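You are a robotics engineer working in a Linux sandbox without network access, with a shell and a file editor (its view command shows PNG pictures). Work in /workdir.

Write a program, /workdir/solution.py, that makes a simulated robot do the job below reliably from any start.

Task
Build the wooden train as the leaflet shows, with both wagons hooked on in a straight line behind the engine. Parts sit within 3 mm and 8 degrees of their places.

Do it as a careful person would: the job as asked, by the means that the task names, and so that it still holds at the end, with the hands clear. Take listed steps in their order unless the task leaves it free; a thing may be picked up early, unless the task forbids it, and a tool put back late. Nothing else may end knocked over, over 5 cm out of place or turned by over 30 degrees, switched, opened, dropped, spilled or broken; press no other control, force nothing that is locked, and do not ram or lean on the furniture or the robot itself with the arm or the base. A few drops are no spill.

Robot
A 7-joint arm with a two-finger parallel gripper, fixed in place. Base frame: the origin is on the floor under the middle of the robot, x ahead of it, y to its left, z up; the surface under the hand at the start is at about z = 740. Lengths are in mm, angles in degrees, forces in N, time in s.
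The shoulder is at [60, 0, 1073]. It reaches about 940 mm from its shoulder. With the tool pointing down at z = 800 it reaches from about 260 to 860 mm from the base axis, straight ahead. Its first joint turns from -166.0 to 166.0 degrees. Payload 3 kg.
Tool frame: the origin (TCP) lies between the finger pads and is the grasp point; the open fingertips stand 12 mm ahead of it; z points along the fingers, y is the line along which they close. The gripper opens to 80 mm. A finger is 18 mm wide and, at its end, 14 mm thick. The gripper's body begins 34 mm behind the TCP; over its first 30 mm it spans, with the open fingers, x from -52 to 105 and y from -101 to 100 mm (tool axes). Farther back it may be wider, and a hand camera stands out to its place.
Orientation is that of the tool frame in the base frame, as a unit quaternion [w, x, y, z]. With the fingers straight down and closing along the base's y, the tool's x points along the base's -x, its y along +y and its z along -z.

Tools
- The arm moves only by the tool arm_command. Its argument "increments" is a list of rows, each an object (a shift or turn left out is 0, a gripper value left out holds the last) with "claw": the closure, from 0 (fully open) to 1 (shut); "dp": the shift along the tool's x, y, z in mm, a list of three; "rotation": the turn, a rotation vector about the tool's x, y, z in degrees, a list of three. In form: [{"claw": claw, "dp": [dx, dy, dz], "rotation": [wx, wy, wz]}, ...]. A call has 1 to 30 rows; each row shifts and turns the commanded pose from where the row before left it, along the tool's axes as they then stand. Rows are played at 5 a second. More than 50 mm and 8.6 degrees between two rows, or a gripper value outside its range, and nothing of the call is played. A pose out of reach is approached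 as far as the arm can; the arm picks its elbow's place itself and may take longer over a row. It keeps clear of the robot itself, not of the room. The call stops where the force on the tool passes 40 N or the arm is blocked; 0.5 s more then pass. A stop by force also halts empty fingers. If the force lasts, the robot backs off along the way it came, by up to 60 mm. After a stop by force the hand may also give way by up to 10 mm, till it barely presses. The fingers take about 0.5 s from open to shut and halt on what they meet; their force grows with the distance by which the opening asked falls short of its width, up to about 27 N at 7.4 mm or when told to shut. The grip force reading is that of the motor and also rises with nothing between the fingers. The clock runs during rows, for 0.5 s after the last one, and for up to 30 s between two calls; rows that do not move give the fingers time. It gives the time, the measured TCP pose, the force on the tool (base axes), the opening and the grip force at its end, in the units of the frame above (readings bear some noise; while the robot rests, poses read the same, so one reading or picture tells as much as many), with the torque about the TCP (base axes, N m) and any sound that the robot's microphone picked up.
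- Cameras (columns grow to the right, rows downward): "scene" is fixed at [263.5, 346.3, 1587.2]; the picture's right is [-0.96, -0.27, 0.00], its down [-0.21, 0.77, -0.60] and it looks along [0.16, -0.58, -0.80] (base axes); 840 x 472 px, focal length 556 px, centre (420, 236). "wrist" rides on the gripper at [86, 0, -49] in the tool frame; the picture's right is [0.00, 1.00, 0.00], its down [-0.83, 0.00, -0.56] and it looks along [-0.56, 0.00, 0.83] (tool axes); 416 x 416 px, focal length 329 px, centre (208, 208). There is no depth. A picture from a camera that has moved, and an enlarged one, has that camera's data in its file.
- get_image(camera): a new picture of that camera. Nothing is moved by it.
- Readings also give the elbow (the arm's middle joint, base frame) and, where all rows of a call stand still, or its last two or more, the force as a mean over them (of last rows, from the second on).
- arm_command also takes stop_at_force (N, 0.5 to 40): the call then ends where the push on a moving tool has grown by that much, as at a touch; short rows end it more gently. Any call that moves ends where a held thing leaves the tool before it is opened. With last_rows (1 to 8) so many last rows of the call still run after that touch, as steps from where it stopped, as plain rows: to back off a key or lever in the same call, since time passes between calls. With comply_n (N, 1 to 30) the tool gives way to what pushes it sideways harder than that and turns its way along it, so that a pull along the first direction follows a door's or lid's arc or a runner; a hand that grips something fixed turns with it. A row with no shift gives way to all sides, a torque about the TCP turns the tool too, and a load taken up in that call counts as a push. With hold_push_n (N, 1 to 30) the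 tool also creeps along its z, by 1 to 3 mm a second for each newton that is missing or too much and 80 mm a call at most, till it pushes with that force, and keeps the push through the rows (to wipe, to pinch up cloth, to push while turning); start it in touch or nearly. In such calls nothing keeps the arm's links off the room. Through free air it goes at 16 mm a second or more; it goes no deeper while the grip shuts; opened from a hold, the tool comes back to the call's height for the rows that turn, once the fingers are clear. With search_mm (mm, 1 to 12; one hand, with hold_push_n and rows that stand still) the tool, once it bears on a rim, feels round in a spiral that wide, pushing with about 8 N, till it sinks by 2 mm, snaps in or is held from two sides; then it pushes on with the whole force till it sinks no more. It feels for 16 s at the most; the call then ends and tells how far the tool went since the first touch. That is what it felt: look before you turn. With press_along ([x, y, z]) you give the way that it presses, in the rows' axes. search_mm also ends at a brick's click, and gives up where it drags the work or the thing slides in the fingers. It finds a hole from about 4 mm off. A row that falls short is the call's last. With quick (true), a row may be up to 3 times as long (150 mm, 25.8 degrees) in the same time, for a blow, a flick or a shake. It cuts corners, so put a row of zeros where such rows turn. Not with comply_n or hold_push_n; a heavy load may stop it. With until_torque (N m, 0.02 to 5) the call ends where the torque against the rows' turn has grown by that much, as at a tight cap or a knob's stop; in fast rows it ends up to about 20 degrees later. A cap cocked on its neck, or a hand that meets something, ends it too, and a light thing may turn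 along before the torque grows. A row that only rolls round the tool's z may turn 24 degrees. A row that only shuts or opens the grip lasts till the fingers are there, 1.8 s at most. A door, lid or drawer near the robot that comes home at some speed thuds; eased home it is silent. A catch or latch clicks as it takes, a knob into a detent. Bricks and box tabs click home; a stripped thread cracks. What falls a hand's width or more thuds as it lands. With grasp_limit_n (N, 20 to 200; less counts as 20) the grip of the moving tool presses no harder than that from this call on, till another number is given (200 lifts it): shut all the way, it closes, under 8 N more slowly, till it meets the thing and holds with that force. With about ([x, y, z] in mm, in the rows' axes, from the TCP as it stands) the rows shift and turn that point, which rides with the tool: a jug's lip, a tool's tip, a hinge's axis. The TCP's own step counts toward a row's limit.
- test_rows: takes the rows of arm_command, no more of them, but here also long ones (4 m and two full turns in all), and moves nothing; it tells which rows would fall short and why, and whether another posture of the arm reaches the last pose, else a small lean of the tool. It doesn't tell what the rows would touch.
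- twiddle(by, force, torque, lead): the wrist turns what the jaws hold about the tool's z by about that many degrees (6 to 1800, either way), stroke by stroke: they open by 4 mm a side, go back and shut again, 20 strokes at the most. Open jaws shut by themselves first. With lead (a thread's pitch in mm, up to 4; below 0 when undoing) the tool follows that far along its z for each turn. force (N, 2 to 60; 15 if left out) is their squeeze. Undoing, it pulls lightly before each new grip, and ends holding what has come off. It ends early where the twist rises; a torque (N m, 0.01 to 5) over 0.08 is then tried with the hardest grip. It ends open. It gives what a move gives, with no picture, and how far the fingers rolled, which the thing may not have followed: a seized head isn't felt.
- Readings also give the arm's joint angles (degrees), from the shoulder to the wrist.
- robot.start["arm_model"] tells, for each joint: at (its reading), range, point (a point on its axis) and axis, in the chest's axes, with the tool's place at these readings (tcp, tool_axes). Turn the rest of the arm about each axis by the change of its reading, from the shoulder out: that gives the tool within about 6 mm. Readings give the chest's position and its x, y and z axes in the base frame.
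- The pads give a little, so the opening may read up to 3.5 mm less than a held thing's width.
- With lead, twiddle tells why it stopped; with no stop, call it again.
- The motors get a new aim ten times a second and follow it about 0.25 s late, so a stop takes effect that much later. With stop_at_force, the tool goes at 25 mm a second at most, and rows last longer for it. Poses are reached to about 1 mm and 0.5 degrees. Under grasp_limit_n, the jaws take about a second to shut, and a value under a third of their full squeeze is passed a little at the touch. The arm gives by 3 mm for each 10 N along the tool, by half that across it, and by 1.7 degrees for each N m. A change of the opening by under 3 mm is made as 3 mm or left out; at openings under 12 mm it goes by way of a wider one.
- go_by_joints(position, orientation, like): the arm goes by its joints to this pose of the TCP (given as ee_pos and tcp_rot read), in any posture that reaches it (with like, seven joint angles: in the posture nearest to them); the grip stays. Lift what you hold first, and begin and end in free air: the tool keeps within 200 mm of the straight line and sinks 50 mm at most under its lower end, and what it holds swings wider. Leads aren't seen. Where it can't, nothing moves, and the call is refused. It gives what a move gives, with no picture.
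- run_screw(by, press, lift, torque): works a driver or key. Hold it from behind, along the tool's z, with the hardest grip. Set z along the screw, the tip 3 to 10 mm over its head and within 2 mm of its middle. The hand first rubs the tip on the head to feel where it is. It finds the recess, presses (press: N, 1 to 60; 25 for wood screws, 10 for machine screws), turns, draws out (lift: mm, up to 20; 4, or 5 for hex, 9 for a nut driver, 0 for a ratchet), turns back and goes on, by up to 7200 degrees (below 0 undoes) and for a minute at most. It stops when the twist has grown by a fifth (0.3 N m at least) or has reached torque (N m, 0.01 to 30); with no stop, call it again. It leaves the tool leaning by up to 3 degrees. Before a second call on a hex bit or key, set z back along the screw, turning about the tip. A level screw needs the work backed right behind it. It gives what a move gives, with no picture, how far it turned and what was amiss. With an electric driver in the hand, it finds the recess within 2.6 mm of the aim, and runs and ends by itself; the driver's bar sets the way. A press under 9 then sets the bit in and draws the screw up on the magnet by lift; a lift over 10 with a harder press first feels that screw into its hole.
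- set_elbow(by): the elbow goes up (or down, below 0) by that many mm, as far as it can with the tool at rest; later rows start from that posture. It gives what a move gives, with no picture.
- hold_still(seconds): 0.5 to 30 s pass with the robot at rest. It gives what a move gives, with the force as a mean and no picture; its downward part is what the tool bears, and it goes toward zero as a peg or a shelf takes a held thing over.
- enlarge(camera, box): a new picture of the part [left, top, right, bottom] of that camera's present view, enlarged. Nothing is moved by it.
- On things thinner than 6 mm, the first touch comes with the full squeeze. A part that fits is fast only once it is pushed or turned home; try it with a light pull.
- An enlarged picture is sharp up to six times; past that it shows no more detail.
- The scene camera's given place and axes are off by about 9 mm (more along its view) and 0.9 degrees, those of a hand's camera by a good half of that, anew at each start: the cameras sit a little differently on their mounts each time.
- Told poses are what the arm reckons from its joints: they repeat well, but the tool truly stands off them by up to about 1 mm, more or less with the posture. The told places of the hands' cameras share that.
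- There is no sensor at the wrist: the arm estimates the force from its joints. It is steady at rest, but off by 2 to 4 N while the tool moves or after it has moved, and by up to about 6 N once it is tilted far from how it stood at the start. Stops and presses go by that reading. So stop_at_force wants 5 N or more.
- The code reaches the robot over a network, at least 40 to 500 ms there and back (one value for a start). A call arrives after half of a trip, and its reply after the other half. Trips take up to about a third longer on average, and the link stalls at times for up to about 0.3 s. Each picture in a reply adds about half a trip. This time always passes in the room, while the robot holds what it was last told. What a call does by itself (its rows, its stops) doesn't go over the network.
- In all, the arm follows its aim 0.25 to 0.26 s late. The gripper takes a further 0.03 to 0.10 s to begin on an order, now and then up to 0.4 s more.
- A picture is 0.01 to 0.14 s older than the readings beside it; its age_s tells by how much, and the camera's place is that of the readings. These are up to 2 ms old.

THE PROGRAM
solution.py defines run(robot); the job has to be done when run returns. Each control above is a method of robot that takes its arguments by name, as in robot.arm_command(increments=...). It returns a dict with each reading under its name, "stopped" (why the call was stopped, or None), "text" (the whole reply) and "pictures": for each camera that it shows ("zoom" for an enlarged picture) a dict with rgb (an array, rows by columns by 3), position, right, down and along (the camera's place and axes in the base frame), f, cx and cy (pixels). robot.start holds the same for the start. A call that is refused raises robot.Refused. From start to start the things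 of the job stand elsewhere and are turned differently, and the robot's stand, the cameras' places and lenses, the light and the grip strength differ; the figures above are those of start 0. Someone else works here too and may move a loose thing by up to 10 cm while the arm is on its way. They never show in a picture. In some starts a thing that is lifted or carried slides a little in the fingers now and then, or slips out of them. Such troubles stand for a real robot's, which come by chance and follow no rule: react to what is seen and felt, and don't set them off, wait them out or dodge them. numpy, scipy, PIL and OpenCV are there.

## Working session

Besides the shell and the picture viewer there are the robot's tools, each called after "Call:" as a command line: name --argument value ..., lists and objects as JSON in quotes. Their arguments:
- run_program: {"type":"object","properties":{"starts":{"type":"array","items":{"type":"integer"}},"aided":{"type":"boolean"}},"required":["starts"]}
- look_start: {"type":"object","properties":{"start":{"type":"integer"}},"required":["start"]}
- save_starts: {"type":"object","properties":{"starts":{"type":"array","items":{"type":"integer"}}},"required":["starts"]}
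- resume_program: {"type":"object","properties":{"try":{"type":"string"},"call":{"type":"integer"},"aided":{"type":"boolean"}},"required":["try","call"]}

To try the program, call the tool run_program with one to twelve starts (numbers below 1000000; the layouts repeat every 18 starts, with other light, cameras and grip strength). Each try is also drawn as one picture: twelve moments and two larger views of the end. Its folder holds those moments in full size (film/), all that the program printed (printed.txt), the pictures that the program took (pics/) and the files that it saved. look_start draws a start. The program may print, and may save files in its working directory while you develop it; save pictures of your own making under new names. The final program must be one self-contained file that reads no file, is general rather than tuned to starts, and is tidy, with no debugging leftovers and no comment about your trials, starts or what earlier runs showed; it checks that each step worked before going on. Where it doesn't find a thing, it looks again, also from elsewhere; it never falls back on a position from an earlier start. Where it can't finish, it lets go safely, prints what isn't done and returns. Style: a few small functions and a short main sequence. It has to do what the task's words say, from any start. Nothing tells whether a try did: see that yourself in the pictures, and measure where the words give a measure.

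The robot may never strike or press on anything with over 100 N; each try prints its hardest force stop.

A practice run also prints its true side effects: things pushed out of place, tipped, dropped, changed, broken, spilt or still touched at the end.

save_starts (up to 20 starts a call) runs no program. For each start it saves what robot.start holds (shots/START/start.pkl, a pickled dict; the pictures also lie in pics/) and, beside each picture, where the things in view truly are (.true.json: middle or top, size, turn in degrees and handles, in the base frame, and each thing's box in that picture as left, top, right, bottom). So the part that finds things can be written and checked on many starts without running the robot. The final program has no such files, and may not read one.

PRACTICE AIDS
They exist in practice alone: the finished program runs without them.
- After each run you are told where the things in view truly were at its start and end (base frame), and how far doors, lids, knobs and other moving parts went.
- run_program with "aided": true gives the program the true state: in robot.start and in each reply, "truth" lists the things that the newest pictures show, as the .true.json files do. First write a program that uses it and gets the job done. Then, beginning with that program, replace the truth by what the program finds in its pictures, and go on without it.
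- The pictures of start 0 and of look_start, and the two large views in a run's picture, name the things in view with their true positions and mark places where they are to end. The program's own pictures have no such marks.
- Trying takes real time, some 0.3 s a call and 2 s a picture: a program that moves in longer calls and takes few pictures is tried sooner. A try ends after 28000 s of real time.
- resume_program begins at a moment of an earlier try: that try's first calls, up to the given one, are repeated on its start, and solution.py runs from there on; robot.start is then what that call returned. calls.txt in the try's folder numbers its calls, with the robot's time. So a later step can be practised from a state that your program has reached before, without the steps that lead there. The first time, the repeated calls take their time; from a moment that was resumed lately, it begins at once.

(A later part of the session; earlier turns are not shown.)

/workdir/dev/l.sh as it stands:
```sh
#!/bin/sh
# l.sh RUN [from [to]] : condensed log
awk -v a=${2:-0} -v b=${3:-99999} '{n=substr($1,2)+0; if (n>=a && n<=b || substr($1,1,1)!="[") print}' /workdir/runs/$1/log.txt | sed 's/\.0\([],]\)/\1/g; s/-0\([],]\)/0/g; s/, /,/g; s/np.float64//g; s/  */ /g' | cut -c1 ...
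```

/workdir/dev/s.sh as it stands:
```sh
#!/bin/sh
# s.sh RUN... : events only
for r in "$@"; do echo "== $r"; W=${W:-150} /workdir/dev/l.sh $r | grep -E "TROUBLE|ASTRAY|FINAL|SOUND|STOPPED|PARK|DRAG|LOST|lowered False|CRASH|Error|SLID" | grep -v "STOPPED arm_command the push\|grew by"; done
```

Call:
run_program --starts '[75,76,83,84,85,86,87,88,89]' --aided true

```text
start 75: the simulator could not run this start; take another

start 76: the program ran to its end; ended at 1241 s after 613 calls; force stops 0; side effects: none; picture: runs/068_start76/film.png
truly, at the start (base frame, mm): toy engine middle [546.0, -157.0, 787.0], turned -89.0 degrees; red boiler block middle [407.0, -57.0, 760.0], turned 87.0 degrees; black chimney middle [692.0, -136.0, 762.0], turned -150.0 degrees; yellow steam dome middle [411.0, -144.0, 757.0], turned 105.0 degrees; yellow cab block middle [624.0, -167.0, 762.0], turned -30.0 degrees; black cab roof middle [499.0, -2.0, 748.0], turned -90.0 degrees; goods wagon middle [583.0, -577.0, 788.0], turned -90.0 degrees; orange long block middle [478.0, -248.0, 751.0], turned 83.0 degrees; white round block middle [748.0, -556.0, 751.0], turned -36.0 degrees; teal long block middle [629.0, -349.0, 751.0], turned 4.0 degrees; yellow round block middle [649.0, -260.0, 751.0], turned -146.0 degrees; green plank middle [336.0, 99.0, 746.0], turned 77.0 degrees; milk wagon middle [482.0, -575.0, 767.0], turned -72.0 degrees; toy milk churn middle [422.0, -284.0, 763.0], turned -169.0 degrees; toy milk churn middle [448.0, -439.0, 763.0], turned -94.0 degrees; toy milk churn middle [508.0, -325.0, 763.0], turned -49.0 degrees
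truly, at the end (base frame, mm): toy engine middle [547.0, -160.0, 787.0], turned -88.0 degrees; red boiler block middle [546.0, -127.0, 790.0], turned 92.0 degrees; black chimney middle [546.0, -110.0, 818.0], turned -133.0 degrees; yellow steam dome middle [548.0, -144.0, 813.0], turned 61.0 degrees; yellow cab block middle [548.0, -182.0, 792.0], turned -89.0 degrees; black cab roof middle [548.0, -183.0, 821.0], turned -88.0 degrees; goods wagon middle [553.0, -300.0, 788.0], turned -88.0 degrees; orange long block middle [553.0, -283.0, 781.0], turned -88.0 degrees; white round block middle [554.0, -338.0, 781.0], turned 88.0 degrees; teal long block middle [554.0, -319.0, 803.0], turned -88.0 degrees; green plank middle [554.0, -300.0, 820.0], turned 92.0 degrees; milk wagon middle [558.0, -455.0, 767.0], turned -88.0 degrees; toy milk churn middle [560.0, -493.0, 793.0], turned 150.0 degrees; toy milk churn middle [556.0, -419.0, 793.0], turned -94.0 degrees; toy milk churn middle [558.0, -455.0, 793.0], turned -83.0 degrees; orange tail lamp middle [561.0, -533.0, 776.0], turned 108.0 degrees
done 16 real 1966 cpu 222 ['8:the yellow ring is not where it was', 'd!', 'dok', 'c!', 'dok', 'cok']
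[] c2 d5

start 83: the program did not end by itself; ended at 1513 s after 1062 calls; force stops 0; side effects: none; picture: runs/068_start83/film.png
truly, at the start (base frame, mm): toy engine middle [565.0, -131.0, 787.0], turned -87.0 degrees; red boiler block middle [407.0, -211.0, 760.0], turned 80.0 degrees; black chimney middle [321.0, -10.0, 762.0], turned -66.0 degrees; yellow steam dome middle [418.0, 53.0, 757.0], turned -26.0 degrees; yellow cab block middle [516.0, 40.0, 762.0], turned -69.0 degrees; black cab roof middle [354.0, 87.0, 748.0], turned 47.0 degrees; goods wagon middle [602.0, -622.0, 788.0], turned -97.0 degrees; orange long block middle [712.0, -140.0, 751.0], turned 87.0 degrees; white round block middle [538.0, -356.0, 751.0], turned -118.0 degrees; teal long block middle [426.0, -67.0, 751.0], turned 12.0 degrees; yellow round block middle [476.0, -245.0, 751.0], turned -157.0 degrees; green plank middle [312.0, -171.0, 746.0], turned -104.0 degrees; milk wagon middle [490.0, -580.0, 767.0], turned -84.0 degrees; toy milk churn middle [418.0, -325.0, 763.0], turned -129.0 degrees; toy milk churn middle [355.0, -372.0, 763.0], turned 89.0 degrees; toy milk churn middle [611.0, -317.0, 763.0], turned -122.0 degrees
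truly, at the end (base frame, mm): toy engine middle [566.0, -132.0, 787.0], turned -88.0 degrees; red boiler block middle [565.0, -98.0, 790.0], turned -88.0 degrees; black chimney middle [562.0, -81.0, 818.0], turned -67.0 degrees; yellow steam dome middle [564.0, -116.0, 813.0], turned -54.0 degrees; yellow cab block middle [567.0, -155.0, 792.0], turned -88.0 degrees; black cab roof middle [567.0, -155.0, 821.0], turned -88.0 degrees; goods wagon middle [509.0, -607.0, 786.0], turned -93.0 degrees; orange long block middle [712.0, -140.0, 751.0], turned 87.0 degrees; white round block middle [425.0, -426.0, 751.0], turned -109.0 degrees; teal long block middle [426.0, -67.0, 751.0], turned 12.0 degrees; yellow round block middle [476.0, -245.0, 751.0], turned -157.0 degrees; green plank middle [312.0, -171.0, 746.0], turned -104.0 degrees; milk wagon middle [479.0, -575.0, 767.0], turned -84.0 degrees; toy milk churn middle [418.0, -325.0, 763.0], turned -129.0 degrees; toy milk churn middle [355.0, -372.0, 763.0], turned 89.0 degrees; toy milk churn middle [426.0, -172.0, 763.0], turned -118.0 degrees

start 84: the program ran to its end; ended at 929 s after 547 calls; force stops 0; side effects: none; picture: runs/068_start84/film.png
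truly, at the start (base frame, mm): toy engine middle [309.0, 559.0, 787.0], turned -51.0 degrees; red boiler block middle [142.0, 491.0, 760.0], turned -111.0 degrees; black chimney middle [411.0, 702.0, 762.0], turned 142.0 degrees; yellow steam dome middle [65.0, 672.0, 757.0], turned -108.0 degrees; yellow cab block middle [327.0, 793.0, 762.0], turned 1.0 degrees; black cab roof middle [261.0, 463.0, 748.0], turned -123.0 degrees; goods wagon middle [777.0, 333.0, 788.0], turned -72.0 degrees; orange long block middle [184.0, 674.0, 751.0], turned -91.0 degrees; white round block middle [446.0, 547.0, 751.0], turned 172.0 degrees; teal long block middle [95.0, 601.0, 751.0], turned -172.0 degrees; yellow round block middle [363.0, 239.0, 751.0], turned -89.0 degrees; green plank middle [308.0, 387.0, 746.0], turned -121.0 degrees; milk wagon middle [497.0, 260.0, 767.0], turned -55.0 degrees; toy milk churn middle [204.0, 553.0, 763.0], turned -128.0 degrees; toy milk churn middle [579.0, 483.0, 763.0], turned -108.0 degrees; toy milk churn middle [553.0, 390.0, 763.0], turned 118.0 degrees
truly, at the end (base frame, mm): toy engine middle [307.0, 562.0, 787.0], turned -51.0 degrees; red boiler block middle [286.0, 588.0, 790.0], turned -50.0 degrees; black chimney middle [275.0, 601.0, 818.0], turned 155.0 degrees; yellow steam dome middle [296.0, 575.0, 813.0], turned -129.0 degrees; yellow cab block middle [322.0, 545.0, 792.0], turned 129.0 degrees; black cab roof middle [321.0, 544.0, 821.0], turned -50.0 degrees; goods wagon middle [394.0, 456.0, 788.0], turned -51.0 degrees; orange long block middle [384.0, 470.0, 781.0], turned -51.0 degrees; white round block middle [418.0, 427.0, 781.0], turned 105.0 degrees; teal long block middle [406.0, 441.0, 803.0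], turned 129.0 degrees; yellow round block middle [372.0, 485.0, 803.0], turned -68.0 degrees; green plank middle [394.0, 456.0, 820.0], turned -51.0 degrees; milk wagon middle [492.0, 338.0, 767.0], turned -50.0 degrees; toy milk churn middle [515.0, 310.0, 793.0], turned -155.0 degrees; toy milk churn middle [492.0, 339.0, 793.0], turned -111.0 degrees; toy milk churn middle [468.0, 367.0, 793.0], turned 131.0 degrees
done 16 real 1044 cpu 93 ['1:the arm stopped: stopped in row 4: the held thing ', 'd!', 'dok', 'c!', 'dok', 'cok']
[] c3 d5

start 85: the program ran to its end; ended at 1007 s after 555 calls; force stops 0; side effects: none; picture: runs/068_start85/film.png
truly, at the start (base frame, mm): toy engine middle [546.0, 402.0, 787.0], turned -41.0 degrees; red boiler block middle [418.0, 465.0, 760.0], turned 121.0 degrees; black chimney middle [595.0, 475.0, 762.0], turned -76.0 degrees; yellow steam dome middle [322.0, 632.0, 757.0], turned 115.0 degrees; yellow cab block middle [560.0, 571.0, 762.0], turned 168.0 degrees; black cab roof middle [454.0, 291.0, 748.0], turned 175.0 degrees; goods wagon middle [875.0, 118.0, 788.0], turned -50.0 degrees; orange long block middle [245.0, 354.0, 751.0], turned -149.0 degrees; white round block middle [363.0, 360.0, 751.0], turned -49.0 degrees; teal long block middle [756.0, 300.0, 751.0], turned -111.0 degrees; yellow round block middle [485.0, 106.0, 751.0], turned 60.0 degrees; green plank middle [234.0, 525.0, 746.0], turned -71.0 degrees; milk wagon middle [759.0, 108.0, 767.0], turned -43.0 degrees; toy milk churn middle [619.0, 34.0, 763.0], turned 165.0 degrees; toy milk churn middle [735.0, 26.0, 763.0], turned 54.0 degrees; toy milk churn middle [619.0, 259.0, 763.0], turned 114.0 degrees
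truly, at the end (base frame, mm): toy engine middle [549.0, 400.0, 787.0], turned -41.0 degrees; red boiler block middle [524.0, 421.0, 790.0], turned 139.0 degrees; black chimney middle [511.0, 433.0, 818.0], turned -57.0 degrees; yellow steam dome middle [536.0, 411.0, 813.0], turned 87.0 degrees; yellow cab block middle [566.0, 385.0, 792.0], turned 139.0 degrees; black cab roof middle [566.0, 384.0, 821.0], turned 139.0 degrees; goods wagon middle [653.0, 306.0, 788.0], turned -42.0 degrees; orange long block middle [640.0, 318.0, 781.0], turned 138.0 degrees; white round block middle [681.0, 281.0, 781.0], turned -74.0 degrees; teal long block middle [669.0, 294.0, 803.0], turned 138.0 degrees; green plank middle [654.0, 305.0, 820.0], turned -41.0 degrees; milk wagon middle [769.0, 202.0, 767.0], turned -42.0 degrees; toy milk churn middle [797.0, 178.0, 793.0], turned 169.0 degrees; toy milk churn middle [769.0, 202.0, 793.0], turned 74.0 degrees; toy milk churn middle [741.0, 227.0, 793.0], turned 94.0 degrees; orange tail lamp middle [827.0, 150.0, 776.0], turned 31.0 degrees
done 16 real 1755 cpu 205 ['9:the teal block is not where it was', 'dok', 'c!', 'dok', 'cok']
[] c4 d5

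start 86: the program ran to its end; ended at 1147 s after 632 calls; force stops 0; side effects: none; picture: runs/068_start86/film.png
truly, at the start (base frame, mm): toy engine middle [455.0, 467.0, 787.0], turned -41.0 degrees; red boiler block middle [158.0, 596.0, 760.0], turned -140.0 degrees; black chimney middle [257.0, 713.0, 762.0], turned -18.0 degrees; yellow steam dome middle [384.0, 541.0, 757.0], turned -140.0 degrees; yellow cab block middle [314.0, 554.0, 762.0], turned 26.0 degrees; black cab roof middle [341.0, 461.0, 748.0], turned 32.0 degrees; goods wagon middle [722.0, 156.0, 788.0], turned -40.0 degrees; orange long block middle [492.0, 548.0, 751.0], turned -54.0 degrees; white round block middle [209.0, 521.0, 751.0], turned -169.0 degrees; teal long block middle [391.0, 352.0, 751.0], turned 162.0 degrees; yellow round block middle [596.0, 524.0, 751.0], turned -149.0 degrees; green plank middle [286.0, 329.0, 746.0], turned -41.0 degrees; milk wagon middle [605.0, 46.0, 767.0], turned -70.0 degrees; toy milk churn middle [521.0, 246.0, 763.0], turned -137.0 degrees; toy milk churn middle [457.0, 245.0, 763.0], turned 129.0 degrees; toy milk churn middle [499.0, 152.0, 763.0], turned -88.0 degrees
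truly, at the end (base frame, mm): toy engine middle [459.0, 464.0, 787.0], turned -41.0 degrees; red boiler block middle [434.0, 486.0, 790.0], turned 140.0 degrees; black chimney middle [420.0, 498.0, 818.0], turned -15.0 degrees; yellow steam dome middle [447.0, 475.0, 813.0], turned -122.0 degrees; yellow cab block middle [476.0, 449.0, 792.0], turned -41.0 degrees; black cab roof middle [477.0, 449.0, 821.0], turned 139.0 degrees; goods wagon middle [566.0, 373.0, 788.0], turned -40.0 degrees; orange long block middle [552.0, 384.0, 781.0], turned -40.0 degrees; white round block middle [594.0, 349.0, 781.0], turned 147.0 degrees; teal long block middle [581.0, 360.0, 803.0], turned -41.0 degrees; yellow round block middle [539.0, 396.0, 803.0], turned -105.0 degrees; green plank middle [567.0, 372.0, 820.0], turned -40.0 degrees; milk wagon middle [684.0, 272.0, 767.0], turned -41.0 degrees; toy milk churn middle [656.0, 297.0, 793.0], turned -127.0 degrees; toy milk churn middle [712.0, 249.0, 793.0], turned 125.0 degrees; toy milk churn middle [684.0, 272.0, 793.0], turned -77.0 degrees
done 16 real 1887 cpu 220 ['d!', 'd!', 'dok', 'c!', 'dok', 'cok']
[] c3 d5

start 87: the program ran to its end; ended at 1159 s after 565 calls; force stops 0; side effects: none; picture: runs/068_start87/film.png
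truly, at the start (base frame, mm): toy engine middle [405.0, 415.0, 787.0], turned -29.0 degrees; red boiler block middle [228.0, 387.0, 760.0], turned 63.0 degrees; black chimney middle [457.0, 564.0, 762.0], turned -165.0 degrees; yellow steam dome middle [248.0, 501.0, 757.0], turned 44.0 degrees; yellow cab block middle [433.0, 218.0, 762.0], turned 97.0 degrees; black cab roof middle [347.0, 334.0, 748.0], turned -93.0 degrees; goods wagon middle [758.0, 166.0, 788.0], turned -67.0 degrees; orange long block middle [587.0, 417.0, 751.0], turned 51.0 degrees; white round block middle [490.0, 14.0, 751.0], turned -149.0 degrees; teal long block middle [540.0, 232.0, 751.0], turned 110.0 degrees; yellow round block middle [425.0, 96.0, 751.0], turned -171.0 degrees; green plank middle [298.0, 253.0, 746.0], turned -48.0 degrees; milk wagon middle [671.0, 46.0, 767.0], turned -41.0 degrees; toy milk churn middle [384.0, 159.0, 763.0], turned -139.0 degrees; toy milk churn middle [616.0, 327.0, 763.0], turned -96.0 degrees; toy milk churn middle [507.0, 157.0, 763.0], turned -146.0 degrees
truly, at the end (base frame, mm): toy engine middle [411.0, 411.0, 787.0], turned -29.0 degrees; red boiler block middle [382.0, 428.0, 790.0], turned -29.0 degrees; black chimney middle [367.0, 436.0, 818.0], turned -164.0 degrees; yellow steam dome middle [396.0, 420.0, 813.0], turned 15.0 degrees; yellow cab block middle [431.0, 401.0, 792.0], turned 151.0 degrees; black cab roof middle [431.0, 401.0, 821.0], turned -29.0 degrees; goods wagon middle [534.0, 345.0, 788.0], turned -29.0 degrees; orange long block middle [519.0, 354.0, 781.0], turned -29.0 degrees; white round block middle [566.0, 327.0, 781.0], turned -121.0 degrees; teal long block middle [552.0, 336.0, 803.0],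 turned 151.0 degrees; green plank middle [535.0, 344.0, 820.0], turned -29.0 degrees; milk wagon middle [670.0, 269.0, 767.0], turned -30.0 degrees; toy milk churn middle [703.0, 251.0, 793.0], turned -139.0 degrees; toy milk churn middle [671.0, 269.0, 793.0], turned -105.0 degrees; toy milk churn middle [638.0, 287.0, 793.0], turned -132.0 degrees; orange tail lamp middle [736.0, 231.0, 776.0], turned -166.0 degrees
done 16 real 1916 cpu 196 ['2:the arm stopped: stopped in row 4: the held thing ', 'd!', 'dok', 'c!', 'dok', 'cok']
[] c3 d5

start 88: the simulator could not run this start; take another

start 89: the program ran to its end; ended at 1010 s after 443 calls; force stops 1, the hardest at 113 N; side effects: none; picture: runs/068_start89/film.png
truly, at the start (base frame, mm): toy engine middle [479.0, 431.0, 787.0], turned -50.0 degrees; red boiler block middle [579.0, 611.0, 760.0], turned 23.0 degrees; black chimney middle [521.0, 546.0, 762.0], turned -143.0 degrees; yellow steam dome middle [416.0, 376.0, 757.0], turned 142.0 degrees; yellow cab block middle [257.0, 664.0, 762.0], turned 107.0 degrees; black cab roof middle [289.0, 371.0, 748.0], turned -47.0 degrees; goods wagon middle [917.0, 145.0, 788.0], turned -53.0 degrees; orange long block middle [610.0, 367.0, 751.0], turned 87.0 degrees; white round block middle [414.0, 293.0, 751.0], turned -1.0 degrees; teal long block middle [573.0, 28.0, 751.0], turned -61.0 degrees; yellow round block middle [576.0, 448.0, 751.0], turned 59.0 degrees; green plank middle [313.0, 460.0, 746.0], turned -42.0 degrees; milk wagon middle [699.0, 67.0, 767.0], turned -25.0 degrees; toy milk churn middle [710.0, -88.0, 763.0], turned 75.0 degrees; toy milk churn middle [467.0, 255.0, 763.0], turned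 57.0 degrees; toy milk churn middle [727.0, 370.0, 763.0], turned 53.0 degrees
truly, at the end (base frame, mm): toy engine middle [532.0, 376.0, 787.0], turned -50.0 degrees; red boiler block middle [511.0, 402.0, 790.0], turned -49.0 degrees; black chimney middle [474.0, 547.0, 750.0], turned 177.0 degrees; yellow steam dome middle [416.0, 376.0, 757.0], turned 142.0 degrees; yellow cab block middle [546.0, 359.0, 792.0], turned 133.0 degrees; black cab roof middle [541.0, 375.0, 825.0], turned -40.0 degrees; goods wagon middle [917.0, 145.0, 788.0], turned -53.0 degrees; orange long block middle [500.0, 139.0, 751.0], turned 63.0 degrees; white round block middle [414.0, 293.0, 751.0], turned -1.0 degrees; teal long block middle [573.0, 28.0, 751.0], turned -61.0 degrees; yellow round block middle [576.0, 448.0, 751.0], turned 59.0 degrees; green plank middle [313.0, 460.0, 746.0], turned -42.0 degrees; milk wagon middle [699.0, 67.0, 767.0], turned -25.0 degrees; toy milk churn middle [710.0, -88.0, 763.0], turned 75.0 degrees; toy milk churn middle [467.0, 255.0, 763.0], turned 57.0 degrees; toy milk churn middle [727.0, 370.0, 763.0], turned 53.0 degrees
Not done: roof, chimney, dome, goods wagon, orange block, white ring, yellow ring, teal block, plank, milk wagon, churn, churn, churn, lamp (no way to move the roof)
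done 2 real 1002 cpu 176 ['0:the boiler is not where it was', '4:the engine is not where it was', 'roof gone', 'chimney gone', '2:the roof is not where it was', '2:no way to move the roof', '2:no way to move the roof', '2:no way to move the roof']
['2:no way to move the roof', '2:no way to move the roof', '2:no way to move the roof', '2:no way to move the roof', '2:no way to move the roof', '2:no way to move the roof', '2:no way to move the roof', '2:no way to move the roof', '2:no way to move the roof', '2:no way to move the roof', '2:no way to move the roof', '2:no way to move the roof', '2:no way to move the roof', '2:no way to move the roof', '2:no way to move the roof', '2:no way to move the roof', '2:no way to move the roof', '2:no way to move the roof', '2:no way to move the roof', '2:no way to move the roof', '2:no way to move the roof', '2:no way to move the roof', '2:no way to move the roof', '2:no way to move the roof', '2:no way to move the roof'] cPOP dPOP
```

```bash
cd /workdir; free -m | head -2; df -h /workdir | tail -1; cat runs/068_start83/printed.txt | tail -5 | cut -c1-300; dev/s.sh 068_start83 | cut -c1-140 | head -24; tail -4 runs/068_start83/log.txt | cut -c1-200; dev/s.sh 068_start89 | cut -c1-170 | head -14
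```

```text
               total        used        free      shared  buff/cache   available
Mem:            3984         292        3766          13         100        3692
/dev/vda        252G  8.4G   73G  11% /
== 068_start83
[46 t95] STOPPED arm_command stopped in row 5: the held thing left the tool; the commanded pose is now the measured one [-1.1,-1.2,-0.5] 0.0
[46 t96] TROUBLE the arm stopped: stopped in row 5: the held thing left the tool; the commanded pose is now the measured one v20 [0.99] [0.9
[48 t99] LOST boiler
[173 t330] MOVE 5 white ring PARK cost 26 grip [0,0,16] 34 p13 a0 from [-37,596,756,112,0 0] to [-49,563,756,135,0 0]
[184 t352] hold v71 [0,0,0,0 0,0 SLID [0.2,-0.1,-4.1,-0.1,-0.5,0 sup 0.74/0.17 n 28 sh 0.49 w 32.5
[191 t361] MOVE 5 churn PARK cost 10 grip [0,0,27] 26 p13 a0 from [-30,637,767,45,0,0] to [-25,405,767,45,0,0]
[221 t405] STOPPED arm_command stopped in row 5: the held thing left the tool; the commanded pose is now the measured one [0.1,1.2,-0.8] 0.0
[221 t405] SOUND heard: thud
[221 t407] TROUBLE the arm stopped: stopped in row 5: the held thing left the tool; the commanded pose is now the measured one v84 [0.75] [0
[222 t408] LOST goods wagon
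[228 t419] LOST milk wagon
[294 t505] TROUBLE cannot find: goods wagon v119 [0.76,0.9] [0.89,0]
[361 t589] TROUBLE cannot find: goods wagon v152 [0.74,0.88] [0.88,0]
[428 t671] TROUBLE cannot find: goods wagon v185 [0.74,0.84] [0.88,0]
[495 t752] TROUBLE cannot find: goods wagon v218 [0.73,0.83] [0.89,0]
[562 t834] TROUBLE cannot find: goods wagon v251 [0.75,0.85] [0.88,0]
[629 t915] TROUBLE cannot find: goods wagon v284 [0.73,0.89] [0.89,0]
[696 t996] TROUBLE cannot find: goods wagon v317 [0.77,0.83] [0.89,0]
[763 t1077] TROUBLE cannot find: goods wagon v350 [0.72,0.84] [0.89,0]
[830 t1165] TROUBLE cannot find: goods wagon v383 [0.78,0.84] [0.88,0]
[897 t1264] TROUBLE cannot find: goods wagon v416 [0.73,0.84] [0.88,0]
[964 t1362] TROUBLE cannot find: goods wagon v449 [0.76,0.82] [0.89,0]
[1031 t1461] TROUBLE cannot find: goods wagon v482 [0.74,0.83] [0.88,0]
[1035 t1473]   travel [-89.0, 613.0, 994.0, 72.0, -6.0, -19.0] err [0.0, 0.4, 0.2, 0.2, 0.0, 0.0] j [-86.3, 19.7, 2.4, 102.9, -20.9, 66.9, -56.7]
[1037 t1480]   travel [-86.0, 613.0, 994.0, -72.0, -6.0, 19.0] err [0.0, -0.5, -0.5, -0.2, 0.0, -0.0] j [-84.2, 19.9, -7.5, 102.7, 22.8, 67.5, 55.5]
[1038 t1480]   find goods wagon 3 []
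[1039 t1486]   travel [-57.0, 400.0, 1060.0, 0.0, -30.0, -0.0] err [-0.1, -1.0, 0.0, 0.2, 0.2, -0.1] j [-63.4, -5.5, 5.8, 124.2, 0.2, 91.4, -0.5]
== 068_start89
[40 t89] LOST boiler
[40 t89] TROUBLE the boiler is not where it was v19 [0] [0]
[57 t131] hold v25 [0,0,0,0 0,0 SLID [-0.1,-0.1,-0.6,0.3,0.3,5.5] sup 0.89/0.89 n 28 sh 0.50 w 42.5
[125 t235] STOPPED arm_command stopped in row 3: the force on the tool passed its limit at 113 N (the readings are from after the stop); the commanded
[125 t235] SOUND heard: thud
[128 t240] LOST engine
[128 t240] TROUBLE the engine is not where it was v52 [0.1,0.14] [0.1,0.09]
[135 t255] LOST orange block
[156 t317] ASTRAY roof False
[156 t317] ASTRAY chimney False
[194 t393] MOVE 2 orange block PARK cost 105 grip [0 -2,19] 72 p13 a0 from [34,662,759,-37,-28,21] to [17,463,759,-45,-25,25]
[213 t434] LOST roof
[213 t434] TROUBLE the roof is not where it was v91 [0] [0]
```

```bash
cd /workdir; wc src/*.py; ls runs | tail -20
```

```text
   32   150   992 src/00_head.py
  149   698  5831 src/10_geometry.py
  186  1194  8830 src/20_parts.py
   25   170  1072 src/25_steps.py
  225  1430 11421 src/30_vision.py
  285  2034 15495 src/35_find.py
  153   922  7036 src/40_arm.py
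  439  2791 21773 src/50_plan.py
  326  2001 17182 src/60_eyes.py
  234  1060  9379 src/70_job.py
 2054 12450 99011 total
064_start59
065_start59
066_start60
067_start72
067_start73
067_start74
067_start75
067_start76
067_start80
067_start81
067_start82
068_start75
068_start76
068_start83
068_start84
068_start85
068_start86
068_start87
068_start88
068_start89
```

```bash
cd /workdir; cat src/70_job.py
```

```text
# ---------------------------------------------------------------- the job

def approach(hand, mark, place, wary):
    """Bring the tool to place(), which follows the mark as it is measured in each new picture."""
    views = []
    for _ in range(4):
        views.append(hand.look())
        if mark and hand.sight(mark, hand.arm.tool) > 0.25:
            before = mark.pose
            hand.locate(mark, views[:1] + views[1:][-1:])
            if max(differ(before, mark.pose)) > 8:
                raise Trouble(f'the {mark.name} has moved')
        elif mark:
            hand.glimpse(mark, views[-1])
        if wary and len(views) == 1:
            hand.watch(views[0])
        hand.arm.catch_up(views[-1].tool)
        distance, angle = differ(hand.arm.aim, place())
        if distance < 2 and angle < 1.5:
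            break
        hand.close_in(place())
    return place()


def descend(arm, above, depth):
    """Go straight down from a pose close by, till a touch; returns the way that was left."""
    arm.follow([above] + line(above, raised(above, -depth), 4), stop_at_force=7)
    return arm.aim[2, 3] - above[2, 3] + depth


def reach(hand, move, wary, beyond=0):
    """Bring the fingers down to a thing, and on by `beyond` or till they touch it."""
    thing, grasp = move.thing, move.grasp
    thing.pose = move.start
    over = bounds(*thing.body)[0, 1, 2] - (thing.pose @ grasp.tool)[2, 3] + 24

    def place():
        return raised(thing.pose @ grasp.tool, over)

    grasp.cost += 10
    hand.arm.jaws(grasp.opening)
    hand.travel(raised(place(), 55))
    if descend(hand.arm, approach(hand, thing, place, wary), over + beyond) > beyond + 2.5:
        raise Trouble(f'the fingers met something on their way down to the {thing.name}')


def pick(hand, move, wary):
    thing = move.thing
    reach(hand, move, wary)
    out = unit(UP + (thing.kind.rest(thing.pose) == 0) * thing.pose[:3, 2])
    hand.take(thing, move.grasp)
    hand.check(hand.arm.move(shift(*45 * out) @ hand.arm.aim, 20, rest=1))
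    hand.look()
    move.grasp.cost -= 10 * (not hand.unsure)


def drag(hand, move, wary):
    """Press lightly on a thing, and slide it to where the fingers get round it."""
    reach(hand, move, wary, 5)
    hand.layout.lose(move.thing)
    hand.check(hand.arm.rub(move.goal[:3, 3] - move.start[:3, 3], 5))


def lower(hand, mark, goal, entry, press, wary):
    """Put the held thing down at goal(), from `entry` above it; True if it got there."""
    above = approach(hand, mark, lambda: raised(goal(), entry + 6) @ inv(hand.hold), wary)
    if mark and (hand.unsure or np.isinf(hand.held.grasp.bother(goal(), cloud(hand.layout.bodies()), LEEWAY))):
        raise Trouble(f'the {hand.held.name} has slid too far in the fingers')
    descend(hand.arm, above, entry + 6 + press)
    hand.look()
    foot = EYE if hand.held.kind.turn == 360 else (0, 0, 0)
    return apply(hand.held.pose, foot)[2] - apply(goal(), foot)[2] < 2.5


def release(hand, rise):
    hand.let_go()
    hand.check(hand.arm.move(raised(hand.arm.aim, rise), 25, rest=1))


def park(hand, goal, wary):
    thing = hand.held
    hand.travel(raised(goal, 60) @ inv(hand.hold))
    if not (lower(hand, None, lambda: goal, 14, 3, wary) or hand.unsure):
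        raise Trouble(f'the {thing.name} met something on its way down to the table')
    release(hand, 80)
    hand.locate(thing, [hand.look()])


def insert(hand, carrier, goal, wary):
    """Bring the held thing into its seat on a vehicle, and let go."""
    thing, (_, _, place, entry) = hand.held, STEPS[hand.layout.todo[0]]
    seat = inv(carrier.pose) @ goal
    press = 0.5 if thing.kind.turn < 360 and abs(place[0]) > 50 else 4
    for attempt in range(3):
        hand.travel(hand.vantage(carrier, raised(carrier.pose @ seat, entry + 6) @ inv(hand.hold)))
        hand.layout.doubt(carrier)
        if lower(hand, carrier, lambda: carrier.pose @ seat, entry, press, wary and not attempt):
            return release(hand, entry + 55)
        gap = thing.pose[2, 3] - goal[2, 3]
        hand.check(hand.arm.move(raised(hand.arm.aim, entry + 25 - gap), 3, rest=1))
    raise Trouble(f'the {thing.name} does not go into its seat')


def mount(hand, goal, wary):
    layout, thing, step = hand.layout, hand.held, hand.layout.todo[0]
    carrier, = layout.named(STEPS[step][1])
    insert(hand, carrier, goal, wary)
    view = hand.look()
    if thing.kind.turn == 360:
        hand.locate(thing, [view])
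        if not hooked(thing, layout.seat(step), [view], layout.bodies(thing)):
            raise Trouble(f'the {thing.name} is not hooked on')
        return layout.attach(step, thing, carrier)
    layout.attach(step, thing, carrier)
    hand.locate(carrier, [view])
    if not any(thing.kind.rocks) and hand.in_order(carrier, view):
        layout.unchecked.remove(carrier)


def advance(hand, wary):
    """Put the next part on the train, or move one that is in the way."""
    layout = hand.layout
    if hand.held:
        move, final = layout.parking(hand.held), False
        if not move.thing:
            raise Trouble(f'no place to put the {hand.held.name} down')
    else:
        move, final = layout.next_move()
        if not move.grasp:
            hand.locate(move.thing, hand.close_up(move.thing, move.thing.pose[:3, 3]))
            raise Trouble(f'no way to move the {move.thing.name}')
        if not move.grasp.width:
            return drag(hand, move, wary)
        pick(hand, move, wary)
    (mount if final else park)(hand, move.goal, wary)
    if not layout.todo:
        layout.doubt(*[thing for thing in layout.things if thing.load])


def straddle(hand, part, seat):
    """Bring the open fingers to both sides of a seated part's top, with the camera on it."""
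    hand.arm.jaws(50)
    poses = [seat @ pose((0, 0, ROCKERS[part.name][0]), (0, 0, azimuth)) @ spin(y=180 + tilt)
             for azimuth, tilt in ((180, 12), (180, 24), (0, 24), (180, 0), (0, 12), (0, 0))]
    T = next((T for T in poses if hand.fits(T, 4) and hand.fits(raised(T, 45), 4)), None)
    if T is None:
        raise NoWay(f'no way to the {part.name}')
    hand.travel(raised(T, 45))
    hand.check(hand.arm.move(T, 10, rest=1))


def nudge(hand, part, seat, blockers):
    """If a part leans too far, push it upright a hair at a time. True if it was touched."""
    arm, start = hand.arm, hand.arm.aim
    lean, T = hand.lean(part, seat, blockers)
    if abs(lean) < 6.5:
        return False
    side = np.sign(lean) * seat[:3, 1]
    leaning, upright = (arm.width / 2 - ((apply(P, part.shape.skin) - start[:3, 3]) @ side).max()
                        for P in (T, seat))
    for way in np.arange(leaning - 1.5, upright + 2, 0.3):
        hand.check(arm.move(shift(*-way * side) @ start, 3, rest=1))
        if np.sign(lean) * hand.lean(part, seat, blockers)[0] < ROCKERS[part.name][1]:
            break
    hand.check(arm.move(start, 2, rest=8))
    return True


def straighten(hand):
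    """Right the first of the dome and the chimney that leans too far; False if neither does."""
    engine, = hand.layout.named('engine')
    seats = {part.name: (part, seat, others) for part, seat, others in hand.seats(engine)}
    for part, seat, others in map(seats.get, ROCKERS):
        straddle(hand, part, seat)
        touched = nudge(hand, part, seat, others)
        hand.check(hand.arm.move(raised(hand.arm.aim, 45), 10, rest=1))
        if touched:
            hand.layout.doubt(engine)
            return True
    return False


def recover(hand):
    """Get clear after a trouble, and see where things are now."""
    layout, place, held = hand.layout, np.r_[hand.arm.tool[:2, 3], TABLE], hand.held
    hand.rise(110)
    if hand.dropped:
        hand.let_go()
        seat = layout.seat(layout.todo[0])
        held.perched = (held.name == STEPS[layout.todo[0]][0] and held.kind.turn < 360
                        and norm(seat[:2, 3] - place[:2]) < 60)
        layout.lose(held)
    if not hand.held:
        hand.arm.jaws(80)
    hand.review(place)


def give_up(hand, reason):
    """Put down what is held, and say what is not done."""
    for _ in range(3):
        with suppress(Trouble):
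            hand.rise(110)
            if hand.held:
                recover(hand) if hand.dropped else advance(hand, False)
    left = ', '.join(STEPS[step][0] for step in hand.layout.todo) or 'the last check'
    print(f'Not done: {left} ({reason})')


def run(robot):
    hand, troubles, troubled, wary = Hand(robot), [], False, True
    for _ in range(150):
        layout = hand.layout
        try:
            if layout.area is None:
                hand.survey(45 + 15 * min(len(troubles), 2))
            elif troubled or any(thing.kind.grips for thing in layout.missing):
                recover(hand)
            elif layout.unchecked and not hand.held:
                hand.inspect(layout.unchecked[0])
            elif layout.todo:
                step = layout.todo[0]
                advance(hand, wary)
                wary = wary or step in layout.placed
            elif not straighten(hand):
                return hand.rise(150)
            troubled = False
        except Trouble as trouble:
            troubles.append(trouble)
            troubled, wary = True, False
            if len(troubles) > 30:
                break
    give_up(hand, troubles[-1] if troubled else 'too many moves')
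```

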